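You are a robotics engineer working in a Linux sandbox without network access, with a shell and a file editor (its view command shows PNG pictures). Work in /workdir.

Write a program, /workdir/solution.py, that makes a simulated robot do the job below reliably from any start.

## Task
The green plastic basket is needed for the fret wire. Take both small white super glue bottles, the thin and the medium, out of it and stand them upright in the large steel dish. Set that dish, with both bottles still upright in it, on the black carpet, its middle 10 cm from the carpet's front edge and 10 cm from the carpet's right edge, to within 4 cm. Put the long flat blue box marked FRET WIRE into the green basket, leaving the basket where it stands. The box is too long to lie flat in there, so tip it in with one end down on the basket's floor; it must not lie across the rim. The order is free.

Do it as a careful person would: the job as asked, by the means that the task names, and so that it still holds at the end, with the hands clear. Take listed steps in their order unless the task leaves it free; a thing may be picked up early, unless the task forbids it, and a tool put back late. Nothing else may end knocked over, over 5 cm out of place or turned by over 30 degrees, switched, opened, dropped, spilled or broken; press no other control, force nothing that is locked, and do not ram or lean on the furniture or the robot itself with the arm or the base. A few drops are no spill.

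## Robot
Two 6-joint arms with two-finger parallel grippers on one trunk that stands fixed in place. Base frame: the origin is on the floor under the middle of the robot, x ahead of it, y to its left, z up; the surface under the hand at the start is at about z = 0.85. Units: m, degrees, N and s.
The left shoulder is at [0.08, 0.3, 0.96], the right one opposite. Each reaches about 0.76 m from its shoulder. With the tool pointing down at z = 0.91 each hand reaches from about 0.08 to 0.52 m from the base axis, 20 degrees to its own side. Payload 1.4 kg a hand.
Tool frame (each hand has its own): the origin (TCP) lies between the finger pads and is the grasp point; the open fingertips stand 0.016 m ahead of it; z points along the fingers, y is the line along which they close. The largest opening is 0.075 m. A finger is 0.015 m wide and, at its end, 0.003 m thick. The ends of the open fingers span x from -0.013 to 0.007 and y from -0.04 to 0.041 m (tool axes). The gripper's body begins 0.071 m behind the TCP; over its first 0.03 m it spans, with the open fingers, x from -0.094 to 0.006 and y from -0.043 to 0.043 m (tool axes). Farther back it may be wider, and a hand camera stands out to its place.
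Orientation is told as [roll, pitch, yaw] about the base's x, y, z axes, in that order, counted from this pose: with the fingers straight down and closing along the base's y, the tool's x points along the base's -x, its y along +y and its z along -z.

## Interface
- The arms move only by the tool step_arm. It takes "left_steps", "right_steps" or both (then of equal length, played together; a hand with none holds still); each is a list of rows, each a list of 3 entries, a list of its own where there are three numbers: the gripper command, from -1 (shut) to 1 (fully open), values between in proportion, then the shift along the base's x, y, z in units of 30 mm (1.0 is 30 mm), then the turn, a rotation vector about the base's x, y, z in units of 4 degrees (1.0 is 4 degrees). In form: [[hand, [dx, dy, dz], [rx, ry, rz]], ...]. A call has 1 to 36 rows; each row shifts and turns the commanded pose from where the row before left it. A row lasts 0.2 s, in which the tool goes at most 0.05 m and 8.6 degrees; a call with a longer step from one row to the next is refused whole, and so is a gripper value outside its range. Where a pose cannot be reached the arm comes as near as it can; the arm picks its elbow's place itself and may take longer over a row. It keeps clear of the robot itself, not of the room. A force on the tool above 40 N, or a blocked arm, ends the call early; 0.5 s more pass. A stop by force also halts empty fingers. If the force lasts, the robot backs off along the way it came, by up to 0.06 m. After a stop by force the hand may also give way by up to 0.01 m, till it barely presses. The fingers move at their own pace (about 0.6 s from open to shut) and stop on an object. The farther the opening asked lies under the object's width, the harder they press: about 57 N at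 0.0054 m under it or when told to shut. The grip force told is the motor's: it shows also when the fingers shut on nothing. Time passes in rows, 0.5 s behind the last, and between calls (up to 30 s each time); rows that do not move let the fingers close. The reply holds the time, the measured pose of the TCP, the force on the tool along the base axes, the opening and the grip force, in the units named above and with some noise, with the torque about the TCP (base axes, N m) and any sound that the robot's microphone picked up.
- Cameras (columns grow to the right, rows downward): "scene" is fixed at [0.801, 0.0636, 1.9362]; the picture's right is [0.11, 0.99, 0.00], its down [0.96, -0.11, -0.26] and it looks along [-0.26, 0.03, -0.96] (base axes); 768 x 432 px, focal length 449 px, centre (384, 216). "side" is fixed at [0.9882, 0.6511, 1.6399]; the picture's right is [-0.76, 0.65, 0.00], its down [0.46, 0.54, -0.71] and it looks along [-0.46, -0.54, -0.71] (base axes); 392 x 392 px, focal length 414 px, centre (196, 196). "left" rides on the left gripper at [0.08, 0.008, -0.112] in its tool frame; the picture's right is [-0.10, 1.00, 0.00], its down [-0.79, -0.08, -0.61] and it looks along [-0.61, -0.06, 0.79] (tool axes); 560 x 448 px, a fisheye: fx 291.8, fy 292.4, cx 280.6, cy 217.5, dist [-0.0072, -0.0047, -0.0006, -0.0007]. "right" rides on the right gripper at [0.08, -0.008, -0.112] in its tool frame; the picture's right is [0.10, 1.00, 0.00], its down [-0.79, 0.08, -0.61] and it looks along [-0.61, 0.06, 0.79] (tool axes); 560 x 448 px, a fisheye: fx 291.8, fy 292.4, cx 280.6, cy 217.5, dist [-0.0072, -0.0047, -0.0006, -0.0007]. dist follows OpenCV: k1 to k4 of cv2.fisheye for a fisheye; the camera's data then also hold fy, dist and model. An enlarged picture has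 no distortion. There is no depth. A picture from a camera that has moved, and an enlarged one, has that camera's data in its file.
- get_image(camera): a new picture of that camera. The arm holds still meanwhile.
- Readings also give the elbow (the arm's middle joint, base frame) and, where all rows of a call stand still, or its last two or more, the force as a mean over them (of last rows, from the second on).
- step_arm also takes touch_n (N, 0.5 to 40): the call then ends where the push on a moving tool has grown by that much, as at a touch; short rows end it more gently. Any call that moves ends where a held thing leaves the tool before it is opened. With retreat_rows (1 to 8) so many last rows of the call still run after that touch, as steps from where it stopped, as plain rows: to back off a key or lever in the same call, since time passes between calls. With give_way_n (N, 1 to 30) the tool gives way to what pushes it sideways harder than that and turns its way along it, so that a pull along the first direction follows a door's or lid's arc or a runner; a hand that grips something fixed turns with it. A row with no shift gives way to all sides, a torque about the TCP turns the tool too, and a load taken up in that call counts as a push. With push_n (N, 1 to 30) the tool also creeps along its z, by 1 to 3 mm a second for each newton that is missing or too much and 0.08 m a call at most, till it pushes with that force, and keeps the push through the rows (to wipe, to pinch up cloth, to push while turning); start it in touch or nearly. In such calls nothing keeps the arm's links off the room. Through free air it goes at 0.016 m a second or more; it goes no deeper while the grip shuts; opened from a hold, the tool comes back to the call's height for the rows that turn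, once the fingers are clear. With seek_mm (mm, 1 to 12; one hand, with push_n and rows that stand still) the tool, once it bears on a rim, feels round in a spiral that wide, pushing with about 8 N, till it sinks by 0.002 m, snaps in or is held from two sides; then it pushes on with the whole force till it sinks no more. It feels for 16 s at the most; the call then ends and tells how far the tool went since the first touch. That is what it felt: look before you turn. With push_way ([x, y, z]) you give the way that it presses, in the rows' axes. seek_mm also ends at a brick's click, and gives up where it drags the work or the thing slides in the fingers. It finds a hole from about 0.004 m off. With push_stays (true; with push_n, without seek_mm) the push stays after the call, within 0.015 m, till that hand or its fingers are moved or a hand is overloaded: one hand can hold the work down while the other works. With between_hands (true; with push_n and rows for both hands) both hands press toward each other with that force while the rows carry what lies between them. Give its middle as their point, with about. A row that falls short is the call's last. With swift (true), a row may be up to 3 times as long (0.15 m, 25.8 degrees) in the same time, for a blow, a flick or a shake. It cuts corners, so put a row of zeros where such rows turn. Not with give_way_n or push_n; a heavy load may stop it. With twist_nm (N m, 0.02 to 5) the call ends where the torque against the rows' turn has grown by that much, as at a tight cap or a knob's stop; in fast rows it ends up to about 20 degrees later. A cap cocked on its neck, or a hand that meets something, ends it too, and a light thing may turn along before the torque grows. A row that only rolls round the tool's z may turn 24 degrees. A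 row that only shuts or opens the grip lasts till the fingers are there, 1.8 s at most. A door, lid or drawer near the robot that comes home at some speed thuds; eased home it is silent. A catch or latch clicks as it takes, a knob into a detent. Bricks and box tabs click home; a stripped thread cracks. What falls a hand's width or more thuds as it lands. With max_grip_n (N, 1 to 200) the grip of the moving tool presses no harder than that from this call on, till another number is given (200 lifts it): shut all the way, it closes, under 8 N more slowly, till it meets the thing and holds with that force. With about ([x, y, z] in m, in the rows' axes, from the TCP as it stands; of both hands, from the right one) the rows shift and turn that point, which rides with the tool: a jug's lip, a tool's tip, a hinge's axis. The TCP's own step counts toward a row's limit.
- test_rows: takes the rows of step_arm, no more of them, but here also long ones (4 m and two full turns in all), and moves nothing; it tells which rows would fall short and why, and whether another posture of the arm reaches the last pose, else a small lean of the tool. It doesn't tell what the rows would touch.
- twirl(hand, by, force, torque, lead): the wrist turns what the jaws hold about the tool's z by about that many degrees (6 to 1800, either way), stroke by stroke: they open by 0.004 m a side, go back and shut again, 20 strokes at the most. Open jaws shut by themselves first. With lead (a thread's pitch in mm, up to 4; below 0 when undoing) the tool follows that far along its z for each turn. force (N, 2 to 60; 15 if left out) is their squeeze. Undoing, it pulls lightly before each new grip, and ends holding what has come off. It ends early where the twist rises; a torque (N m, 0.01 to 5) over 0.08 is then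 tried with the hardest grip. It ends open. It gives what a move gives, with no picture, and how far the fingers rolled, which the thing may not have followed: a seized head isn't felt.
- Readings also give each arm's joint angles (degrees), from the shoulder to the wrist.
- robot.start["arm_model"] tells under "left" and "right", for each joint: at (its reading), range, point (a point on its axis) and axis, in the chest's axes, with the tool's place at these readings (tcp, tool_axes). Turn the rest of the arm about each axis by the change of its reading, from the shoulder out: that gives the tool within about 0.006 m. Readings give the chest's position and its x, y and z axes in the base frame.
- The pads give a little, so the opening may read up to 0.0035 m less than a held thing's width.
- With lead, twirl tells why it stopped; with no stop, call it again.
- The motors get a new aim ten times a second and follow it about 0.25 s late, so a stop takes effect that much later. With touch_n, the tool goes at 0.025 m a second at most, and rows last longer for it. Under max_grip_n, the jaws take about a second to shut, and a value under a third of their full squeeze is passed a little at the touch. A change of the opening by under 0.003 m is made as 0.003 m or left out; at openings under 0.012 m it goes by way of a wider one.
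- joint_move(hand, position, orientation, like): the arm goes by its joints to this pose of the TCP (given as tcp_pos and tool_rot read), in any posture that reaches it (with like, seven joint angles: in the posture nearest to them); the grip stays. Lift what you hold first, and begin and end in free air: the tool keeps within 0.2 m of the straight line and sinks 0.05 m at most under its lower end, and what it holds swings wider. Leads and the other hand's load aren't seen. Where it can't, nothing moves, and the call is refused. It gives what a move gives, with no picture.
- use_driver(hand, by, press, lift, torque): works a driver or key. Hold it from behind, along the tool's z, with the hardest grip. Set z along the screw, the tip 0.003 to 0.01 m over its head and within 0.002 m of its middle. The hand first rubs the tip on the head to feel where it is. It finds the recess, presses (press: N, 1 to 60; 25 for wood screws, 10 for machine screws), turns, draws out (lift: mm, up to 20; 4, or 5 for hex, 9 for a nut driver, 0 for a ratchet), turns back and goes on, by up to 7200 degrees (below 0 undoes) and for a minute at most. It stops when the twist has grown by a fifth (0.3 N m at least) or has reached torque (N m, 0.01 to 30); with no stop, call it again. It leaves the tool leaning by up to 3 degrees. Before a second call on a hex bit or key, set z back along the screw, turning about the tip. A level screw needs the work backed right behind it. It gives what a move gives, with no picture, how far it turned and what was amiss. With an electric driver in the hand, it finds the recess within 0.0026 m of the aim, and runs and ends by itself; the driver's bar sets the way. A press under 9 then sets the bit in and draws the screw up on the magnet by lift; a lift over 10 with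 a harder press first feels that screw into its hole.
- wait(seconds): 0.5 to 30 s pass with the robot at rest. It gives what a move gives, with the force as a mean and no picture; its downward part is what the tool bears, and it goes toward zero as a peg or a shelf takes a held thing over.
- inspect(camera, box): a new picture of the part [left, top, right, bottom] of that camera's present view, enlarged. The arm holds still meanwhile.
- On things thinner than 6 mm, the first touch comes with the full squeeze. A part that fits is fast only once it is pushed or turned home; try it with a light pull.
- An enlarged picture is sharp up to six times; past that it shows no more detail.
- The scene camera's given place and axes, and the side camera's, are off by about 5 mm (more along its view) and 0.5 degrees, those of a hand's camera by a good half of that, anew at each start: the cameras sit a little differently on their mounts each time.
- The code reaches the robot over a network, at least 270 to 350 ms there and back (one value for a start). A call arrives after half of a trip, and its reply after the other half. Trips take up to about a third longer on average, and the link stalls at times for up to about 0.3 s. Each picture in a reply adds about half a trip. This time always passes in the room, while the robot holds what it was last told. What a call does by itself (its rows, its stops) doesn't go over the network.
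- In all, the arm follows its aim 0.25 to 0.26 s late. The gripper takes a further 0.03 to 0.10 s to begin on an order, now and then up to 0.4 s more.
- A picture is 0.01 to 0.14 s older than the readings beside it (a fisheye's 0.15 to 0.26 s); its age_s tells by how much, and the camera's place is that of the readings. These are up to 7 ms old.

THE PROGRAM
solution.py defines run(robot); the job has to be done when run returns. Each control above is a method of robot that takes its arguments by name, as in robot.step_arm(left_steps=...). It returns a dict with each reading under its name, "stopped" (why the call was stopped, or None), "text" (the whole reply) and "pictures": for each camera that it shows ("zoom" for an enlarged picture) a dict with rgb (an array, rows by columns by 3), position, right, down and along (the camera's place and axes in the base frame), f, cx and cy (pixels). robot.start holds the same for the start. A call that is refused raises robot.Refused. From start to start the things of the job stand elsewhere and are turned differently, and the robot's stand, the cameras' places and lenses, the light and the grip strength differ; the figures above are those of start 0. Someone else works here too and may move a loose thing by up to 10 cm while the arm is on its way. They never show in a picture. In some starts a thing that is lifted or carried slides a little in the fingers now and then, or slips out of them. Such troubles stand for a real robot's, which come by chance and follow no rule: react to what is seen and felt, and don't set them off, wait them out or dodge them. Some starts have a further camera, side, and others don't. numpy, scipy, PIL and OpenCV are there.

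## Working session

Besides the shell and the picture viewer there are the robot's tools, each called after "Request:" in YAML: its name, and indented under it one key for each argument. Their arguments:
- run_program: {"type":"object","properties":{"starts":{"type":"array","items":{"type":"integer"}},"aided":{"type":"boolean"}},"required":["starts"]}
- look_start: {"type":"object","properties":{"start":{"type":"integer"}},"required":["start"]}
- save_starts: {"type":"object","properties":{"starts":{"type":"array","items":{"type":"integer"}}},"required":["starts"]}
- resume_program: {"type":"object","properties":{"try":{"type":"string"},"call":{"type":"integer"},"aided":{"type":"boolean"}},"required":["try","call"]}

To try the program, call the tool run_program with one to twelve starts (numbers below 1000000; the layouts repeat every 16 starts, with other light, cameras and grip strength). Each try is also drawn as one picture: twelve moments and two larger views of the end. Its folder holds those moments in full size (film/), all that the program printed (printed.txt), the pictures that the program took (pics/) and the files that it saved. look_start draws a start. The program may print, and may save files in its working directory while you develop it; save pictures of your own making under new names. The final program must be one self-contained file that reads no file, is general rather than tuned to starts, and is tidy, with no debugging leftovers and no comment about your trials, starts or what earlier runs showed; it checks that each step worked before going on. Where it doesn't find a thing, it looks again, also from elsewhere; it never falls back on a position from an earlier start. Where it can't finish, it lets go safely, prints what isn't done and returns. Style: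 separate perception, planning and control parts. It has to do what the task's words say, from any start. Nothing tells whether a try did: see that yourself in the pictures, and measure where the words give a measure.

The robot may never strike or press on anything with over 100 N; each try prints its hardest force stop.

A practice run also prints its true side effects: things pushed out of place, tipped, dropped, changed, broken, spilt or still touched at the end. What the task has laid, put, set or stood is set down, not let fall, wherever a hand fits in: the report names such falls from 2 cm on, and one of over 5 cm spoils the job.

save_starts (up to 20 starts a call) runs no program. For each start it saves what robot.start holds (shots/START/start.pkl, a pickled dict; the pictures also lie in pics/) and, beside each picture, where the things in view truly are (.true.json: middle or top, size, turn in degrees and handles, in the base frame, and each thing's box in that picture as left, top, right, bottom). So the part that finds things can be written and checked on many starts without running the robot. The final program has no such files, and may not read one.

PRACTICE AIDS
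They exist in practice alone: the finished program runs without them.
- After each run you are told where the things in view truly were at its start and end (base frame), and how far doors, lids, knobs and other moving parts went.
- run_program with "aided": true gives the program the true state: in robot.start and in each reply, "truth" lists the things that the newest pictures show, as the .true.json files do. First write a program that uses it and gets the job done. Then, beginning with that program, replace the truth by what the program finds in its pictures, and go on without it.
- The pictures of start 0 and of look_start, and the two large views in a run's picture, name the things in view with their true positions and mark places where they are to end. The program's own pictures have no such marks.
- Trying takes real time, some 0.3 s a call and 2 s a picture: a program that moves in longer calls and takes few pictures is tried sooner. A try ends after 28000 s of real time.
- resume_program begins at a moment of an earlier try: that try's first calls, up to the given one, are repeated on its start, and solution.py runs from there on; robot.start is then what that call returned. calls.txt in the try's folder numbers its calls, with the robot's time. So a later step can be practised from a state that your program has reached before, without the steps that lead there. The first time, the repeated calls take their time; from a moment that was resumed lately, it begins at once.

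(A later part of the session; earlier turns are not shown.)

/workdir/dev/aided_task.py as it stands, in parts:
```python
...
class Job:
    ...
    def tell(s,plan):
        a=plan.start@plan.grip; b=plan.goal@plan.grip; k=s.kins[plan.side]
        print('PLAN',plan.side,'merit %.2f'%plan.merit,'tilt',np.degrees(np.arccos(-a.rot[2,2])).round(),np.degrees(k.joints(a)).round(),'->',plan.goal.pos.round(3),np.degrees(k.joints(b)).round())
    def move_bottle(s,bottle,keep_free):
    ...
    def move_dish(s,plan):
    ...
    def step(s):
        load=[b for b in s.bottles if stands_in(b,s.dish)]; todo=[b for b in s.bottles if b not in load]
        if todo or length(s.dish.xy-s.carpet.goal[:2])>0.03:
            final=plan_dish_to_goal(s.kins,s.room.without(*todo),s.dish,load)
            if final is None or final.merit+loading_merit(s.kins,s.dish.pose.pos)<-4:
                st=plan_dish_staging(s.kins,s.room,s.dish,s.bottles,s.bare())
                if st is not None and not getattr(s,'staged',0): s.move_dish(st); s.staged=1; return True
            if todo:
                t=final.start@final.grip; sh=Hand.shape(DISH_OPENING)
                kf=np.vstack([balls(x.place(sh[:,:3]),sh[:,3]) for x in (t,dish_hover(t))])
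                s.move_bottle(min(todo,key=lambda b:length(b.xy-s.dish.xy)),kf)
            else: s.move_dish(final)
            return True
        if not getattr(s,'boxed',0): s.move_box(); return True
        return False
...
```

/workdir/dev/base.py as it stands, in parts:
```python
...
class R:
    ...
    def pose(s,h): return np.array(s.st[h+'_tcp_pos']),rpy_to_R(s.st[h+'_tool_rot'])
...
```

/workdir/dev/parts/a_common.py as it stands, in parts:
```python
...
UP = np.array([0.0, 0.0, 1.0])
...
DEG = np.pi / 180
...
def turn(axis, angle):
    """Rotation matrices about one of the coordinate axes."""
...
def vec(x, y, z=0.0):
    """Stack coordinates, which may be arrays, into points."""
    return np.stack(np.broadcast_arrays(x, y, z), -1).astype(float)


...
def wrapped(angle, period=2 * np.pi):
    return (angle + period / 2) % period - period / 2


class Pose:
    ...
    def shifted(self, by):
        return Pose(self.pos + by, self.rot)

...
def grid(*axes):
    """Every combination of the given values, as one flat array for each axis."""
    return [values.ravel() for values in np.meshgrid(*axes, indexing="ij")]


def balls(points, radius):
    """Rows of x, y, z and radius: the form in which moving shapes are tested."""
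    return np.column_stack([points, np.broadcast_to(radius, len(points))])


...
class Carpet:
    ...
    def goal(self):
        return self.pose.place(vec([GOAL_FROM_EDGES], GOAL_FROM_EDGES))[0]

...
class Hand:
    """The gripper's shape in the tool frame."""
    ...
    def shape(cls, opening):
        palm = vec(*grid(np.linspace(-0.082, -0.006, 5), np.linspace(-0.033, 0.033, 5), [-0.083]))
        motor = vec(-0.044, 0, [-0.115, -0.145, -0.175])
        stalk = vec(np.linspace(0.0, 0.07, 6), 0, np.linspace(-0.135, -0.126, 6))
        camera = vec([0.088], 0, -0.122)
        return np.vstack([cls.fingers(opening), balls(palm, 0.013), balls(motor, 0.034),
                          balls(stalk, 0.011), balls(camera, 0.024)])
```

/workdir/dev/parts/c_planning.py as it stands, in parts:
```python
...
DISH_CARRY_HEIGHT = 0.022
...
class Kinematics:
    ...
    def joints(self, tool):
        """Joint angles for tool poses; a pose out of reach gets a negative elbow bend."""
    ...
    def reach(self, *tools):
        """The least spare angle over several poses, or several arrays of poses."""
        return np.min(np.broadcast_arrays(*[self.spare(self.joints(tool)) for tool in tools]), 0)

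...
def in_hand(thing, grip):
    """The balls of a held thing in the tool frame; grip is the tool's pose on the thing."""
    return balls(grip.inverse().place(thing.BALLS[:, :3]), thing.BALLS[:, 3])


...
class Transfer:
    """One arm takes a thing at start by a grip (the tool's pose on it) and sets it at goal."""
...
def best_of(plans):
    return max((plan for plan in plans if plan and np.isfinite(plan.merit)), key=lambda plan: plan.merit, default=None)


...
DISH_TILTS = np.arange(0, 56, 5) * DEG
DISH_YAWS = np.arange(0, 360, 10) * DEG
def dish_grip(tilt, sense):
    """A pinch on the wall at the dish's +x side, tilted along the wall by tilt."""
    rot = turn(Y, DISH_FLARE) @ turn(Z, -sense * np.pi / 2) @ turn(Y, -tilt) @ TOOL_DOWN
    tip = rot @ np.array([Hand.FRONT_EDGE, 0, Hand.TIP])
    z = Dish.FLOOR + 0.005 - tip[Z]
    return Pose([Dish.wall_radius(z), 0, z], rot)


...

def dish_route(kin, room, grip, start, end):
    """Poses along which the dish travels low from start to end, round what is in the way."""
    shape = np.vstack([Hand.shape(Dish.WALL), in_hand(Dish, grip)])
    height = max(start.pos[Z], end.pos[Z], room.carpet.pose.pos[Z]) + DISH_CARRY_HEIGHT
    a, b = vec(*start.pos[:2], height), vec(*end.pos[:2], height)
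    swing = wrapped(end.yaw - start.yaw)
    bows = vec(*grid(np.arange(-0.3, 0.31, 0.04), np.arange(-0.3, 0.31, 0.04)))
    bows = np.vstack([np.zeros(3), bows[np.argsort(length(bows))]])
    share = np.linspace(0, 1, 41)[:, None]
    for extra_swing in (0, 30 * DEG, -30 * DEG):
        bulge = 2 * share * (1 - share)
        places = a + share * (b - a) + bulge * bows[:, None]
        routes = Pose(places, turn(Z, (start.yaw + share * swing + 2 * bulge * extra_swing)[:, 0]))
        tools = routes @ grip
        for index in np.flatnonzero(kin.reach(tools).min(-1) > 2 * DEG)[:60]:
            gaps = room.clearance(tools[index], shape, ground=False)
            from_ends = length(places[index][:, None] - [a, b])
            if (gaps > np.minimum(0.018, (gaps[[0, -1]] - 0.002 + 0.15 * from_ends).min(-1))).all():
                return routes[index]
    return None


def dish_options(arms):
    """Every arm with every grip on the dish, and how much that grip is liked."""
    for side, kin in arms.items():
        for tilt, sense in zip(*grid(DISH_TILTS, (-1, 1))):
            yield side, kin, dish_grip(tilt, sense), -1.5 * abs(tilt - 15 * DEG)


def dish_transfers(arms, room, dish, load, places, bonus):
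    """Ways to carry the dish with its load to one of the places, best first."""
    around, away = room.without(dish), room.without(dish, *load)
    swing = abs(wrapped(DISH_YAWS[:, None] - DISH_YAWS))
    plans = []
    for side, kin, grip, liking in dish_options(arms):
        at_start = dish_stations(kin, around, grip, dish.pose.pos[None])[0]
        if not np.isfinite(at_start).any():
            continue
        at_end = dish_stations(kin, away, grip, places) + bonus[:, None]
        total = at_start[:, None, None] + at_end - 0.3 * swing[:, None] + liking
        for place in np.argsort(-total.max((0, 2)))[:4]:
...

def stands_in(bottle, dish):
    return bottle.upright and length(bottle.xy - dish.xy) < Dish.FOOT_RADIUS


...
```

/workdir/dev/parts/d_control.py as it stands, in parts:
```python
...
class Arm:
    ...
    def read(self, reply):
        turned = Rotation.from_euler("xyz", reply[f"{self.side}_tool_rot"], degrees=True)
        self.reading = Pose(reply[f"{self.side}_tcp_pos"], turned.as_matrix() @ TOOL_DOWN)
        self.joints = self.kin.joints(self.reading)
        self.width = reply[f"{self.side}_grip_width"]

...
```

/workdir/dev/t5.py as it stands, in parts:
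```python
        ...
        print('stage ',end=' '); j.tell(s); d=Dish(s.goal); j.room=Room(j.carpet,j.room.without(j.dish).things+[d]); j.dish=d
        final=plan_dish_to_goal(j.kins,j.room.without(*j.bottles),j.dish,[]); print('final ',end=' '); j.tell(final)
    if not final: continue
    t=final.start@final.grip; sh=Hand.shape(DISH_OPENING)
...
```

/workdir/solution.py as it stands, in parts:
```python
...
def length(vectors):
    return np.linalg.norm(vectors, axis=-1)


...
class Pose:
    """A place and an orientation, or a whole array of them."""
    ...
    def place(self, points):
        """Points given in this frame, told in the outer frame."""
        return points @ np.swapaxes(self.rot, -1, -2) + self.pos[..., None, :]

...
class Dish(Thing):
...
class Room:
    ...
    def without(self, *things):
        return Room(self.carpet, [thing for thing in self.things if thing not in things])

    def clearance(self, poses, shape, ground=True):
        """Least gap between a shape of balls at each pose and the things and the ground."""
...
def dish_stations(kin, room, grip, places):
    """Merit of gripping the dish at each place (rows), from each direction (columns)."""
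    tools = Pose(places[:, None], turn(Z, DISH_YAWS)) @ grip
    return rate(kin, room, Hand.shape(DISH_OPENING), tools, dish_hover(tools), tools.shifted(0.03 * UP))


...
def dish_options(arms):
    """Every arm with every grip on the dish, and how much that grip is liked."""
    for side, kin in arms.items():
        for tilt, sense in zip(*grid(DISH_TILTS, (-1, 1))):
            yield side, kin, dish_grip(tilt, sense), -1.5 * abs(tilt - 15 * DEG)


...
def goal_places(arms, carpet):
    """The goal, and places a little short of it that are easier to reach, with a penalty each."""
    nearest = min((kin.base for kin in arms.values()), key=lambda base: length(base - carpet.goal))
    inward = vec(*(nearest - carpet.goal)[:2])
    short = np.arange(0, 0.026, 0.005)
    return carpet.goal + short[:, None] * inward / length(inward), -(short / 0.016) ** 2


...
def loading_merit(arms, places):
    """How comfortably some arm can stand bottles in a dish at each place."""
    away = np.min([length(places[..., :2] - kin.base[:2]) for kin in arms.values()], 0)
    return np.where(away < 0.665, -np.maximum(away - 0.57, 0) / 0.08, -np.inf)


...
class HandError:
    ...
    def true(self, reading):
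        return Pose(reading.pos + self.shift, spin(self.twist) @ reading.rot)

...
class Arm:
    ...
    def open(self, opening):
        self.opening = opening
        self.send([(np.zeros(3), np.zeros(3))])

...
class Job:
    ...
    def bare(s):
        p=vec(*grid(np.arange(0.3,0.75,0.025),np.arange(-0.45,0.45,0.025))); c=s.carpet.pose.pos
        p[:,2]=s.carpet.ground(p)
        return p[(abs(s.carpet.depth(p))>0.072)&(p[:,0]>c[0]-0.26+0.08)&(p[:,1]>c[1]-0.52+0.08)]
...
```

```bash
cd /workdir/dev; cat > t6.py <<'E'
import sys,json,pickle,time; sys.path.insert(0,'..')
from solution import *
np.set_printoptions(precision=2,suppress=True,linewidth=200)
for n in map(int,sys.argv[1:]):
    st=pickle.load(open(f'../shots/{n}/start.pkl','rb')); st['truth']=json.load(open(f'../shots/{n}/pics/000_scene.true.json'))['things']
    class Rb: start=st
    j=Job(Rb); print('== start',n,'dish',j.dish.xy,'basket',j.basket.xy,'goal',j.carpet.goal)
    goals,sf=goal_places(j.kins,j.carpet); later=j.room.without(j.dish,*j.bottles)
    for side,kin,grip,lk in dish_options(j.kins):
        r=dish_stations(kin,later,grip,goals)
        if np.isfinite(r).any():
            k=r.max(0).argmax()
            s=dish_stations(kin,later,grip,j.dish.pose.pos[None])
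            print(side,grip.pos,np.degrees(np.arccos(-grip.rot[2,2])).round(),np.sign(grip.rot[0,1]),r.max(1),k*10,'start',s.max().round(2),'camz',(grip.place(np.array([[.088,0,-.122]]))[0,2]).round(3))
    b=j.bare(); print(len(b))
    if n==0:
      for side,kin,grip,lk in dish_options(j.kins):
        if np.isfinite(dish_stations(kin,later,grip,goals)).any():
            r=dish_stations(kin,later,grip,b).max(1); gap=j.room.without(j.dish).clearance(Pose(b),Dish.BALLS,ground=False)
            ok=np.isfinite(r)&(gap>0.012)&np.isfinite(loading_merit(j.kins,b))&(length(b[:,:2]-[0.06,-0.3])<0.7); print(b[ok][:,:2].round(3).tolist())
E
python3 t6.py 0 13 10
```

```text
== start 0 dish [ 0.52 -0.16] basket [0.5  0.11] goal [0.73 0.18 0.86]
left [0.07 0.   0.04] 38.0 -1.0 [ -inf  -inf  -inf  -inf -0.38 -0.01] 210 start 0.0 camz 0.083
left [0.07 0.   0.04] 42.0 -1.0 [ -inf -0.41 -0.04  0.    0.    0.  ] 200 start 0.0 camz 0.071
left [0.07 0.   0.04] 42.0 1.0 [ -inf  -inf  -inf -0.92 -0.39 -0.19] 110 start 0.0 camz 0.071
left [0.07 0.   0.03] 47.0 -1.0 [0. 0. 0. 0. 0. 0.] 190 start 0.0 camz 0.058
left [0.07 0.   0.03] 47.0 1.0 [-1.36 -0.77 -0.3   0.    0.    0.  ] 100 start 0.0 camz 0.058
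left [0.07 0.   0.03] 52.0 -1.0 [0. 0. 0. 0. 0. 0.] 190 start 0.0 camz 0.045
left [0.07 0.   0.03] 52.0 1.0 [0. 0. 0. 0. 0. 0.] 90 start 0.0 camz 0.045
left [0.07 0.   0.03] 56.0 -1.0 [0. 0. 0. 0. 0. 0.] 190 start -0.77 camz 0.031
left [0.07 0.   0.03] 56.0 1.0 [0. 0. 0. 0. 0. 0.] 80 start -0.77 camz 0.031
277
[[0.45, -0.225], [0.45, -0.2], [0.45, -0.175], [0.45, -0.15], [0.45, -0.125], [0.45, -0.1], [0.45, -0.075], [0.45, -0.05], [0.45, 0.275], [0.475, -0.2], [0.475, -0.175], [0.475, -0.15], [0.475, -0.125], [0.475, -0.1], [0.475, -0.075], [0.475, -0.05], [0.5, -0.2], [0.5, -0.175], [0.5, -0.15], [0.5, -0.125], [0.5, -0.1], [0.5, -0.075], [0.5, -0.05], [0.525, -0.175], [0.525, -0.15], [0.525, -0.125], [0.525, -0.1], [0.525, -0.075], [0.525, -0.05], [0.55, -0.15], [0.55, -0.125], [0.55, -0.1], [0.55, -0.075], [0.55, -0.05], [0.575, -0.1], [0.575, -0.075], [0.575, -0.05], [0.6, -0.05], [0.625, -0.05], [0.625, -0.025], [0.625, 0.0], [0.65, 0.0]]
[[0.45, -0.25], [0.45, -0.225], [0.45, -0.2], [0.45, -0.175], [0.45, -0.15], [0.45, -0.125], [0.45, -0.1], [0.45, -0.075], [0.45, -0.05], [0.45, 0.275], [0.475, -0.225], [0.475, -0.2], [0.475, -0.175], [0.475, -0.15], [0.475, -0.125], [0.475, -0.1], [0.475, -0.075], [0.475, -0.05], [0.5, -0.2], [0.5, -0.175], [0.5, -0.15], [0.5, -0.125], [0.5, -0.1], [0.5, -0.075], [0.5, -0.05], [0.525, -0.175], [0.525, -0.15], [0.525, -0.125], [0.525, -0.1], [0.525, -0.075], [0.525, -0.05], [0.55, -0.15], [0.55, -0.125], [0.55, -0.1], [0.55, -0.075], [0.55, -0.05], [0.575, -0.125], [0.575, -0.1], [0.575, -0.075], [0.575, -0.05], [0.6, -0.1], [0.6, -0.075], [0.6, -0.05], [0.625, -0.05], [0.625, -0.025], [0.625, 0.0], [0.65, 0.0]]
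[[0.45, -0.25], [0.45, -0.225], [0.45, -0.2], [0.45, -0.175], [0.45, -0.15], [0.45, -0.125], [0.45, -0.1], [0.45, -0.075], [0.45, -0.05], [0.45, 0.275], [0.475, -0.225], [0.475, -0.2], [0.475, -0.175], [0.475, -0.15], [0.475, -0.125], [0.475, -0.1], [0.475, -0.075], [0.475, -0.05], [0.5, -0.2], [0.5, -0.175], [0.5, -0.15], [0.5, -0.125], [0.5, -0.1], [0.5, -0.075], [0.5, -0.05], [0.525, -0.175], [0.525, -0.15], [0.525, -0.125], [0.525, -0.1], [0.525, -0.075], [0.525, -0.05], [0.55, -0.15], [0.55, -0.125], [0.55, -0.1], [0.55, -0.075], [0.55, -0.05], [0.575, -0.125], [0.575, -0.1], [0.575, -0.075], [0.575, -0.05], [0.6, -0.1], [0.6, -0.075], [0.6, -0.05], [0.625, -0.075], [0.625, -0.05], [0.625, -0.025], [0.625, 0.0], [0.65, -0.025], [0.65, 0.0]]
[[0.45, -0.275], [0.45, -0.25], [0.45, -0.225], [0.45, -0.2], [0.45, -0.175], [0.45, -0.15], [0.45, -0.125], [0.45, -0.1], [0.45, -0.075], [0.45, -0.05], [0.45, 0.275], [0.475, -0.25], [0.475, -0.225], [0.475, -0.2], [0.475, -0.175], [0.475, -0.15], [0.475, -0.125], [0.475, -0.1], [0.475, -0.075], [0.475, -0.05], [0.5, -0.225], [0.5, -0.2], [0.5, -0.175], [0.5, -0.15], [0.5, -0.125], [0.5, -0.1], [0.5, -0.075], [0.5, -0.05], [0.525, -0.2], [0.525, -0.175], [0.525, -0.15], [0.525, -0.125], [0.525, -0.1], [0.525, -0.075], [0.525, -0.05], [0.55, -0.175], [0.55, -0.15], [0.55, -0.125], [0.55, -0.1], [0.55, -0.075], [0.55, -0.05], [0.575, -0.15], [0.575, -0.125], [0.575, -0.1], [0.575, -0.075], [0.575, -0.05], [0.6, -0.125], [0.6, -0.1], [0.6, -0.075], [0.6, -0.05], [0.625, -0.1], [0.625, -0.075], [0.625, -0.05], [0.625, -0.025], [0.625, 0.0], [0.65, 0.0]]
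[[0.45, -0.275], [0.45, -0.25], [0.45, -0.225], [0.45, -0.2], [0.45, -0.175], [0.45, -0.15], [0.45, -0.125], [0.45, -0.1], [0.45, -0.075], [0.45, -0.05], [0.45, 0.275], [0.475, -0.25], [0.475, -0.225], [0.475, -0.2], [0.475, -0.175], [0.475, -0.15], [0.475, -0.125], [0.475, -0.1], [0.475, -0.075], [0.475, -0.05], [0.5, -0.225], [0.5, -0.2], [0.5, -0.175], [0.5, -0.15], [0.5, -0.125], [0.5, -0.1], [0.5, -0.075], [0.5, -0.05], [0.525, -0.2], [0.525, -0.175], [0.525, -0.15], [0.525, -0.125], [0.525, -0.1], [0.525, -0.075], [0.525, -0.05], [0.55, -0.175], [0.55, -0.15], [0.55, -0.125], [0.55, -0.1], [0.55, -0.075], [0.55, -0.05], [0.575, -0.15], [0.575, -0.125], [0.575, -0.1], [0.575, -0.075], [0.575, -0.05], [0.6, -0.125], [0.6, -0.1], [0.6, -0.075], [0.6, -0.05], [0.625, -0.1], [0.625, -0.075], [0.625, -0.05], [0.625, -0.025], [0.625, 0.0], [0.65, -0.05], [0.65, -0.025], [0.65, 0.0]]
[[0.45, -0.275], [0.45, -0.25], [0.45, -0.225], [0.45, -0.2], [0.45, -0.175], [0.45, -0.15], [0.45, -0.125], [0.45, -0.1], [0.45, -0.075], [0.45, -0.05], [0.45, 0.275], [0.475, -0.275], [0.475, -0.25], [0.475, -0.225], [0.475, -0.2], [0.475, -0.175], [0.475, -0.15], [0.475, -0.125], [0.475, -0.1], [0.475, -0.075], [0.475, -0.05], [0.5, -0.25], [0.5, -0.225], [0.5, -0.2], [0.5, -0.175], [0.5, -0.15], [0.5, -0.125], [0.5, -0.1], [0.5, -0.075], [0.5, -0.05], [0.525, -0.225], [0.525, -0.2], [0.525, -0.175], [0.525, -0.15], [0.525, -0.125], [0.525, -0.1], [0.525, -0.075], [0.525, -0.05], [0.55, -0.2], [0.55, -0.175], [0.55, -0.15], [0.55, -0.125], [0.55, -0.1], [0.55, -0.075], [0.55, -0.05], [0.575, -0.175], [0.575, -0.15], [0.575, -0.125], [0.575, -0.1], [0.575, -0.075], [0.575, -0.05], [0.6, -0.15], [0.6, -0.125], [0.6, -0.1], [0.6, -0.075], [0.6, -0.05], [0.625, -0.125], [0.625, -0.1], [0.625, -0.075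], [0.625, -0.05], [0.625, -0.025], [0.625, 0.0], [0.65, -0.075], [0.65, -0.05], [0.65, -0.025], [0.65, 0.0], [0.675, -0.05]]
[[0.45, -0.275], [0.45, -0.25], [0.45, -0.225], [0.45, -0.2], [0.45, -0.175], [0.45, -0.15], [0.45, -0.125], [0.45, -0.1], [0.45, -0.075], [0.45, -0.05], [0.45, 0.275], [0.475, -0.275], [0.475, -0.25], [0.475, -0.225], [0.475, -0.2], [0.475, -0.175], [0.475, -0.15], [0.475, -0.125], [0.475, -0.1], [0.475, -0.075], [0.475, -0.05], [0.5, -0.25], [0.5, -0.225], [0.5, -0.2], [0.5, -0.175], [0.5, -0.15], [0.5, -0.125], [0.5, -0.1], [0.5, -0.075], [0.5, -0.05], [0.525, -0.225], [0.525, -0.2], [0.525, -0.175], [0.525, -0.15], [0.525, -0.125], [0.525, -0.1], [0.525, -0.075], [0.525, -0.05], [0.55, -0.2], [0.55, -0.175], [0.55, -0.15], [0.55, -0.125], [0.55, -0.1], [0.55, -0.075], [0.55, -0.05], [0.575, -0.175], [0.575, -0.15], [0.575, -0.125], [0.575, -0.1], [0.575, -0.075], [0.575, -0.05], [0.6, -0.15], [0.6, -0.125], [0.6, -0.1], [0.6, -0.075], [0.6, -0.05], [0.625, -0.125], [0.625, -0.1], [0.625, -0.075], [0.625, -0.05], [0.625, -0.025], [0.625, 0.0], [0.65, -0.075], [0.65, -0.05], [0.65, -0.025], [0.65, 0.0], [0.675, -0.05]]
[[0.45, -0.3], [0.45, -0.275], [0.45, -0.25], [0.45, -0.225], [0.45, -0.2], [0.45, -0.175], [0.45, -0.15], [0.45, -0.125], [0.45, -0.1], [0.45, -0.075], [0.45, -0.05], [0.45, 0.275], [0.475, -0.275], [0.475, -0.25], [0.475, -0.225], [0.475, -0.2], [0.475, -0.175], [0.475, -0.15], [0.475, -0.125], [0.475, -0.1], [0.475, -0.075], [0.475, -0.05], [0.5, -0.275], [0.5, -0.25], [0.5, -0.225], [0.5, -0.2], [0.5, -0.175], [0.5, -0.15], [0.5, -0.125], [0.5, -0.1], [0.5, -0.075], [0.5, -0.05], [0.525, -0.25], [0.525, -0.225], [0.525, -0.2], [0.525, -0.175], [0.525, -0.15], [0.525, -0.125], [0.525, -0.1], [0.525, -0.075], [0.525, -0.05], [0.55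, -0.225], [0.55, -0.2], [0.55, -0.175], [0.55, -0.15], [0.55, -0.125], [0.55, -0.1], [0.55, -0.075], [0.55, -0.05], [0.575, -0.2], [0.575, -0.175], [0.575, -0.15], [0.575, -0.125], [0.575, -0.1], [0.575, -0.075], [0.575, -0.05], [0.6, -0.175], [0.6, -0.15], [0.6, -0.125], [0.6, -0.1], [0.6, -0.075], [0.6, -0.05], [0.625, -0.15], [0.625, -0.125], [0.625, -0.1], [0.625, -0.075], [0.625, -0.05], [0.625, -0.025], [0.625, 0.0], [0.65, -0.1], [0.65, -0.075], [0.65, -0.05], [0.65, -0.025], [0.65, 0.0]]
[[0.45, -0.3], [0.45, -0.275], [0.45, -0.25], [0.45, -0.225], [0.45, -0.2], [0.45, -0.175], [0.45, -0.15], [0.45, -0.125], [0.45, -0.1], [0.45, -0.075], [0.45, -0.05], [0.45, 0.275], [0.475, -0.275], [0.475, -0.25], [0.475, -0.225], [0.475, -0.2], [0.475, -0.175], [0.475, -0.15], [0.475, -0.125], [0.475, -0.1], [0.475, -0.075], [0.475, -0.05], [0.5, -0.275], [0.5, -0.25], [0.5, -0.225], [0.5, -0.2], [0.5, -0.175], [0.5, -0.15], [0.5, -0.125], [0.5, -0.1], [0.5, -0.075], [0.5, -0.05], [0.525, -0.25], [0.525, -0.225], [0.525, -0.2], [0.525, -0.175], [0.525, -0.15], [0.525, -0.125], [0.525, -0.1], [0.525, -0.075], [0.525, -0.05], [0.55, -0.225], [0.55, -0.2], [0.55, -0.175], [0.55, -0.15], [0.55, -0.125], [0.55, -0.1], [0.55, -0.075], [0.55, -0.05], [0.575, -0.2], [0.575, -0.175], [0.575, -0.15], [0.575, -0.125], [0.575, -0.1], [0.575, -0.075], [0.575, -0.05], [0.6, -0.175], [0.6, -0.15], [0.6, -0.125], [0.6, -0.1], [0.6, -0.075], [0.6, -0.05], [0.625, -0.15], [0.625, -0.125], [0.625, -0.1], [0.625, -0.075], [0.625, -0.05], [0.625, -0.025], [0.625, 0.0], [0.65, -0.1], [0.65, -0.075], [0.65, -0.05], [0.65, -0.025], [0.65, 0.0], [0.675, -0.075], [0.675, -0.05]]
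== start 13 dish [ 0.53 -0.23] basket [0.5  0.03] goal [0.73 0.03 0.86]
left [0.07 0.   0.03] 52.0 -1.0 [ -inf  -inf  -inf -0.51 -0.11  0.  ] 200 start -0.15 camz 0.045
left [0.07 0.   0.03] 56.0 -1.0 [-1.67 -1.62 -1.76 -1.82 -1.71 -1.53] 210 start -0.77 camz 0.031
left [0.07 0.   0.03] 56.0 1.0 [-inf -inf -inf -inf -inf -1.7] 80 start -0.77 camz 0.031
289
== start 10 dish [ 0.49 -0.37] basket [ 0.45 -0.09] goal [0.68 0.18 0.86]
left [0.07 0.   0.03] 15.0 -1.0 [ -inf -0.77 -0.32 -0.1   0.    0.  ] 160 start -inf camz 0.152
left [0.07 0.   0.03] 15.0 1.0 [ -inf  -inf -0.4  -0.08  0.    0.  ] 170 start -inf camz 0.152
left [0.07 0.   0.03] 16.0 -1.0 [ -inf  -inf  -inf -0.41 -0.16  0.  ] 170 start -inf camz 0.145
left [0.07 0.   0.03] 16.0 1.0 [ -inf  -inf  -inf -0.42 -0.13  0.  ] 170 start -inf camz 0.145
left [0.07 0.   0.04] 18.0 -1.0 [ -inf  -inf  -inf -0.54 -0.15  0.  ] 170 start -inf camz 0.137
left [0.07 0.   0.04] 18.0 1.0 [ -inf  -inf  -inf -0.55 -0.17  0.  ] 160 start -inf camz 0.137
left [0.07 0.   0.04] 21.0 -1.0 [ -inf  -inf -0.72 -0.29  0.    0.  ] 180 start -inf camz 0.128
left [0.07 0.   0.04] 21.0 1.0 [ -inf  -inf -0.73 -0.3   0.    0.  ] 150 start -inf camz 0.128
left [0.07 0.   0.04] 25.0 -1.0 [ -inf -0.48 -0.11  0.    0.    0.  ] 180 start -inf camz 0.117
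left [0.07 0.   0.04] 25.0 1.0 [ -inf -0.48 -0.11  0.    0.    0.  ] 130 start -inf camz 0.117
left [0.07 0.   0.04] 29.0 -1.0 [-0.09  0.    0.    0.    0.    0.  ] 180 start -inf camz 0.107
left [0.07 0.   0.04] 29.0 1.0 [-0.05  0.    0.    0.    0.    0.  ] 120 start -inf camz 0.107
left [0.07 0.   0.04] 33.0 -1.0 [0. 0. 0. 0. 0. 0.] 180 start -inf camz 0.095
left [0.07 0.   0.04] 33.0 1.0 [0. 0. 0. 0. 0. 0.] 110 start -inf camz 0.095
left [0.07 0.   0.04] 38.0 -1.0 [0. 0. 0. 0. 0. 0.] 180 start -inf camz 0.083
left [0.07 0.   0.04] 38.0 1.0 [0. 0. 0. 0. 0. 0.] 100 start -inf camz 0.083
left [0.07 0.   0.04] 42.0 -1.0 [0. 0. 0. 0. 0. 0.] 180 start -inf camz 0.071
left [0.07 0.   0.04] 42.0 1.0 [0. 0. 0. 0. 0. 0.] 90 start -inf camz 0.071
left [0.07 0.   0.03] 47.0 -1.0 [0. 0. 0. 0. 0. 0.] 180 start -inf camz 0.058
left [0.07 0.   0.03] 47.0 1.0 [0. 0. 0. 0. 0. 0.] 80 start -inf camz 0.058
left [0.07 0.   0.03] 52.0 -1.0 [0. 0. 0. 0. 0. 0.] 180 start -inf camz 0.045
left [0.07 0.   0.03] 52.0 1.0 [0. 0. 0. 0. 0. 0.] 70 start -inf camz 0.045
left [0.07 0.   0.03] 56.0 -1.0 [0. 0. 0. 0. 0. 0.] 190 start -inf camz 0.031
left [0.07 0.   0.03] 56.0 1.0 [0. 0. 0. 0. 0. 0.] 60 start -inf camz 0.031
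329
```

```bash
cd /workdir/dev/parts; python3 - <<'E'
s=open('c_planning.py').read()
a=s.index('def dish_route('); b=s.index('def stands_in(')
s=s[:a]+'''def dish_route(kin, room, grip, start, end):
    """Poses along which the dish goes low from start to end, round what is in the way.

    Returns the route and its risk, which grows with its height and length, or None.
    """
    shape = np.vstack([Hand.shape(Dish.WALL), in_hand(Dish, grip)])
    lowest = max(start.pos[Z], end.pos[Z]) + DISH_CARRY_HEIGHT
    a, b = vec(*start.pos[:2], lowest), vec(*end.pos[:2], lowest)
    share = np.linspace(0, 1, 31)[:, None]
    across, along = grid(np.arange(-0.36, 0.37, 0.04), [-0.3, 0, 0.3])
    bows = across[:, None] * np.cross(UP, b - a) / max(length(b - a), 1e-3) + along[:, None] * (b - a)
    places = a + share * (b - a) + 2 * share * (1 - share) * bows[:, None]
    routes = Pose(places, turn(Z, start.yaw + share[:, 0] * wrapped(end.yaw - start.yaw)))
    routes = routes[kin.reach(routes @ grip).min(-1) > 2 * DEG]
    if not len(routes.pos):
        return None
    tools = routes @ grip
    end_gaps = room.clearance(tools[0, [0, -1]], shape)
    needed = np.minimum(0.016, (end_gaps - 0.002 + 0.15 * length(routes.pos[..., None, :] - [a, b])).min(-1))
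    rises = np.zeros(needed.shape)
    blocked = np.ones(needed.shape, bool)
    for rise in (0.0, 0.007, 0.015, 0.025, 0.04, 0.06, 0.085, 0.12):
        rises[blocked] = rise
        blocked[blocked] = room.clearance(tools[blocked].shifted(rise * UP), shape) < needed[blocked]
    apart = length(routes.pos[:, :, None] - routes.pos[:, None])
    rises = np.maximum((rises[:, None] - 0.5 * np.maximum(apart - 0.02, 0)).max(-1), 0)
    routes = routes.shifted(rises[..., None] * UP)
    risk = 25 * rises.max(-1) + 1.5 * length(np.diff(routes.pos, axis=1)).sum(-1)
    risk[blocked.any(-1) | (kin.reach(routes @ grip).min(-1) < 2 * DEG)] = np.inf
    return (routes[risk.argmin()], risk.min()) if np.isfinite(risk.min()) else None


def dish_options(arms):
    """Every arm with every grip on the dish, and how much that grip is liked."""
    for side, kin in arms.items():
        for tilt, sense in zip(*grid(DISH_TILTS, (-1, 1))):
            yield side, kin, dish_grip(tilt, sense), -1.5 * abs(tilt - 15 * DEG)


def plan_dish(arms, room, dish, load, places, bonus, caution, tries=8):
    """The best way to carry the dish with its load to one of the places, each with its bonus."""
    around, away = room.without(dish), room.without(dish, *load)
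    swing = abs(wrapped(DISH_YAWS[:, None] - DISH_YAWS))
    plans = []
    for side, kin, grip, liking in dish_options(arms):
        at_end = dish_stations(kin, away, grip, places) + bonus[:, None]
        if np.isfinite(at_end).any():
            at_start = dish_stations(kin, around, grip, dish.pose.pos[None])[0]
            total = at_start[:, None, None] + at_end - 0.3 * swing[:, None] + liking
            first, place, last = np.unravel_index(total.argmax(), total.shape)
            start = Pose(dish.pose.pos, turn(Z, DISH_YAWS[first]))
            plans.append(Transfer(side, grip, start, Pose(places[place], turn(Z, DISH_YAWS[last])), total.max()))
    best = None
    for plan in sorted(plans, key=lambda plan: -plan.merit)[:tries]:
        if np.isfinite(plan.merit) and (best is None or plan.merit > best.merit):
            found = dish_route(arms[plan.side], away, plan.grip, plan.start, plan.goal)
            if found:
                best = best_of([best, replace(plan, route=found[0], merit=plan.merit - caution * found[1])])
    return best


def goal_places(arms, carpet):
    """The goal, and places a little short of it that are easier to reach, with a penalty each."""
    short = np.arange(0.005, 0.026, 0.005)
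    places, penalties = [carpet.goal[None]], [[0.0]]
    for kin in arms.values():
        inward = vec(*(kin.base - carpet.goal)[:2])
        places.append(carpet.goal + short[:, None] * inward / length(inward))
        penalties.append(-(short / 0.016) ** 2)
    return np.vstack(places), np.concatenate(penalties)


def plan_dish_to_goal(arms, room, dish, load, tries=8):
    return plan_dish(arms, room, dish, load, *goal_places(arms, room.carpet), caution=1.0, tries=tries)


def loading_merit(arms, places):
    """How comfortably some arm can stand bottles in a dish at each place."""
    away = np.min([length(places[..., :2] - kin.base[:2]) for kin in arms.values()], 0)
    return np.where(away < 0.69, -np.maximum(away - 0.55, 0) / 0.08, -np.inf)


def plan_dish_staging(arms, room, dish, bottles, bare):
    """Carry the dish to one of the bare places from which it can be filled and taken to the goal.

    The merit counts the filling and the way on to the goal, too.
    """
    load = [bottle for bottle in bottles if stands_in(bottle, dish)]
    later = room.without(dish, *bottles)
    gap = room.without(dish, *load).clearance(Pose(bare), Dish.BALLS, ground=False)
    comfort = loading_merit(arms, bare) + np.minimum(gap / 0.03 - 1, 0) * 2
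    usable = np.isfinite(comfort) & (gap > 0.012)
    places, comfort = bare[usable], comfort[usable]
    goals, shortfall = goal_places(arms, room.carpet)
    onward, hither = np.full((2, len(places)), -np.inf)
    for _, kin, grip, liking in dish_options(arms):
        at_goal = (dish_stations(kin, later, grip, goals).max(-1) + shortfall).max()
        at_start = dish_stations(kin, room.without(dish), grip, dish.pose.pos[None]).max()
        if np.isfinite(max(at_goal, at_start)):
            between = dish_stations(kin, later, grip, places).max(-1) + liking
            onward, hither = np.maximum(onward, between + at_goal), np.maximum(hither, between + at_start)
    promise = comfort + onward + hither - 1.5 * length(places - room.carpet.goal)
    plans = []
    while np.isfinite(promise).any() and len(plans) < 10:
        index = promise.argmax()
        promise[length(places - places[index]) < 0.045] = -np.inf
        final = plan_dish_to_goal(arms, later, Dish(Pose(places[index])), [], tries=4)
        bonus = np.array([comfort[index] + final.merit]) if final else None
        plans.append(final and plan_dish(arms, room, dish, load, places[[index]], bonus, 1.0 if load else 0.4))
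    return best_of(plans)


'''+s[b:]
s=s.replace('balls(camera, 0.024)','balls(camera, 0.021)')
open('c_planning.py','w').write(s)
s=open('a_common.py').read().replace('balls(camera, 0.024)','balls(camera, 0.021)'); open('a_common.py','w').write(s)
s=open('../aided_task.py').read()
s=s.replace("'->',plan.goal.pos.round(3),np.degrees(k.joints(b)).round())","'->',plan.goal.pos.round(3),np.degrees(k.joints(b)).round(),'' if plan.route is None else 'top %.3f'%plan.route.pos[:,2].max())")
s=s.replace("""            if final is None or final.merit+loading_merit(s.kins,s.dish.pose.pos)<-4:
                st=plan_dish_staging(s.kins,s.room,s.dish,s.bottles,s.bare())
                if st is not None and not getattr(s,'staged',0): s.move_dish(st); s.staged=1; return True
""","""            direct=-np.inf if final is None else final.merit+loading_merit(s.kins,s.dish.pose.pos)
            if final is None or (direct<-1.5 and not load and not getattr(s,'staged',0)):
                st=plan_dish_staging(s.kins,s.room,s.dish,s.bottles,s.bare())
                if st is not None and st.merit-0.3>direct: s.move_dish(st); s.staged=1; return True
""")
open('../aided_task.py','w').write(s)
s=open('../t5.py').read()
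s=s.replace("    if s:\n","    if s and final and s.merit-0.3<final.merit+loading_merit(j.kins,j.dish.pose.pos): print('  (staging %.2f)'%s.merit); s=None\n    if s:\n").replace("; print('final ',end=' '); j.tell(final)\n    if not","\n    if not")
open('../t5.py','w').write(s)
E
cd ..; cat parts/a_common.py parts/c_planning.py parts/d_control.py aided_task.py > ../solution.py; (python3 t5.py 0 1 2 3 4 5 6 7 > /tmp/a.txt 2>&1 & python3 t5.py 8 9 10 11 12 13 14 15 > /tmp/b.txt 2>&1; wait); cat /tmp/a.txt /tmp/b.txt | sed -E 's/\[[^]]*\] -> (\[[^]]*\]) \[[^]]*\]/\1/; s/PLAN //; s/merit //' | awk '/^==/{printf "\n%s\n  ",$0;next}{printf "%s; ",$0}' | sed -E 's/ +/ /g; s/(bottle|box) (left|right) ([-0-9.]+) tilt ([0-9]+)\.0 \[[^]]*\]/\1 \2 \3 t\4/g'
```

```text
== start 0 dish [ 0.523 -0.156] basket [0.502 0.11 ] goal [0.73 0.18 0.856]
 direct left -2.02 tilt 47.0 [0.73 0.18 0.856] top 0.903; (staging -1.95); bottle left -2.02 t45 ; bottle right -1.78 t60 ; final left -2.02 tilt 47.0 [0.73 0.18 0.856] top 0.903; box left -0.34 t15 ; time 11.2; 
== start 1 dish [ 0.565 -0.23 ] basket [ 0.502 -0.038] goal [0.73 0.18 0.856]
 stage right -2.13 tilt 21.0 [0.475 0.15 0.85 ] top 0.932; bottle right -1.98 t40 ; bottle left -1.52 t40 ; final left -1.17 tilt 47.0 [0.73 0.18 0.856] top 0.878; box left -0.54 t25 ; time 20.8; 
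== start 2 dish [ 0.521 -0.212] basket [ 0.502 -0.011] goal [0.73 0.13 0.856]
 direct left -3.05 tilt 52.0 [0.73 0.13 0.856] top 0.938; (staging -3.03); bottle right -1.58 t35 ; bottle right -1.22 t45 ; final left -3.05 tilt 52.0 [0.73 0.13 0.856] top 0.938; box left -0.44 t20 ; time 18.0; 
== start 3 dish [ 0.492 -0.186] basket [0.452 0.097] goal [0.68 0.13 0.856]
 direct left -1.13 tilt 38.0 [0.68 0.13 0.856] top 0.878; (staging -0.90); bottle right -1.83 t35 ; bottle right -1.18 t50 ; final left -1.13 tilt 38.0 [0.68 0.13 0.856] top 0.878; box left -0.18 t5 ; time 11.0; 
== start 4 dish [ 0.488 -0.188] basket [0.452 0.087] goal [0.68 0.23 0.856]
 direct left -1.25 tilt 38.0 [0.68 0.23 0.856] top 0.878; stage right -0.84 tilt 21.0 [ 0.55 -0.075 0.85 ] top 0.872; bottle right -1.58 t35 ; bottle right -1.12 t50 ; final left -0.76 tilt 29.0 [0.68 0.23 0.856] top 0.878; box left -0.19 t5 ; time 12.3; 
== start 5 dish [ 0.468 -0.002] basket [0.452 0.156] goal [0.68 0.23 0.856]
 direct left -0.75 tilt 25.0 [0.675 0.231 0.856] top 0.878; (staging -0.72); bottle left -0.19 t25 ; bottle left -0.70 t25 ; final left -0.75 tilt 25.0 [0.675 0.231 0.856] top 0.878; box left -0.21 t5 ; time 37.1; 
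== start 6 dish [ 0.489 -0.209] basket [0.452 0.09 ] goal [0.68 0.18 0.856]
 direct left -1.69 tilt 42.0 [0.68 0.18 0.856] top 0.893; stage right -0.93 tilt 21.0 [ 0.55 -0.1 0.85] top 0.872; bottle right -1.58 t35 ; bottle right -0.83 t50 ; final left -0.86 tilt 33.0 [0.68 0.18 0.856] top 0.878; box left -0.12 t5 ; time 11.4; 
== start 7 dish [ 0.511 -0.243] basket [ 0.452 -0.019] goal [ 0.68 -0.02 0.856]
 direct right -1.21 tilt 47.0 [ 0.68 -0.02 0.856] top 0.878; (staging -1.14); bottle right -0.32 t25 ; bottle right -0.18 t30 ; final right -1.21 tilt 47.0 [ 0.68 -0.02 0.856] top 0.878; box left -0.21 t5 ; time 11.3; 
== start 8 dish [ 0.55 -0.054] basket [0.502 0.13 ] goal [0.73 0.18 0.856]
 direct left -1.88 tilt 47.0 [0.73 0.18 0.856] top 0.903; (staging -1.87); bottle left -1.93 t35 ; bottle left -2.94 t50 ; final left -1.88 tilt 47.0 [0.73 0.18 0.856] top 0.903; box left -0.43 t20 ; time 34.4; 
== start 9 dish [ 0.477 -0.186] basket [0.452 0.038] goal [0.68 0.18 0.856]
 direct left -1.09 tilt 33.0 [0.68 0.18 0.856] top 0.878; (staging -1.09); bottle right -0.63 t30 ; bottle right -0.38 t40 ; final left -1.09 tilt 33.0 [0.68 0.18 0.856] top 0.878; box left -0.12 t5 ; time 22.1; 
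== start 10 dish [ 0.492 -0.374] basket [ 0.452 -0.094] goal [0.68 0.18 0.856]
 stage right -1.29 tilt 21.0 [0.4 0.125 0.85 ] top 0.872; bottle right -0.22 t25 ; bottle left -0.83 t50 ; final left -0.92 tilt 29.0 [0.68 0.18 0.856] top 0.885; box left -0.64 t30 ; time 20.5; 
== start 11 dish [ 0.513 -0.152] basket [0.452 0.071] goal [0.68 0.18 0.856]
 direct left -1.01 tilt 33.0 [0.68 0.18 0.856] top 0.878; (staging -0.89); bottle right -1.32 t35 ; bottle right -0.52 t45 ; final left -1.01 tilt 33.0 [0.68 0.18 0.856] top 0.878; box left -0.27 t0 ; time 15.0; 
== start 12 dish [ 0.532 -0.298] basket [ 0.502 -0.051] goal [0.73 0.18 0.856]
 stage right -1.57 tilt 21.0 [0.45 0.15 0.85] top 0.872; bottle right -1.93 t35 ; bottle left -1.58 t40 ; final left -1.21 tilt 47.0 [0.73 0.18 0.856] top 0.878; box left -0.55 t25 ; time 21.7; 
== start 13 dish [ 0.526 -0.225] basket [0.502 0.034] goal [0.73 0.03 0.856]
 direct left -4.36 tilt 56.0 [0.721 0.026 0.856] top 0.938; (staging -4.27); bottle right -2.12 t40 ; bottle right -1.35 t55 ; final left -4.36 tilt 56.0 [0.721 0.026 0.856] top 0.938; box left -0.44 t20 ; time 8.2; 
== start 14 dish [ 0.536 -0.38 ] basket [ 0.502 -0.107] goal [0.73 0.18 0.856]
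 stage right -1.76 tilt 21.0 [0.475 0.1 0.85 ] top 0.887; bottle right -1.07 t30 ; bottle right -1.71 t40 ; final left -1.19 tilt 47.0 [0.73 0.18 0.856] top 0.878; box left -0.73 t30 ; time 17.8; 
== start 15 dish [ 0.57 -0.24] basket [ 0.502 -0.037] goal [0.73 0.18 0.856]
 stage right -2.63 tilt 21.0 [0.45 0.125 0.85 ] top 0.932; bottle right -1.93 t35 ; bottle left -1.55 t45 ; final left -1.21 tilt 47.0 [0.73 0.18 0.856] top 0.878; box left -0.54 t25 ; time 11.4; 
```

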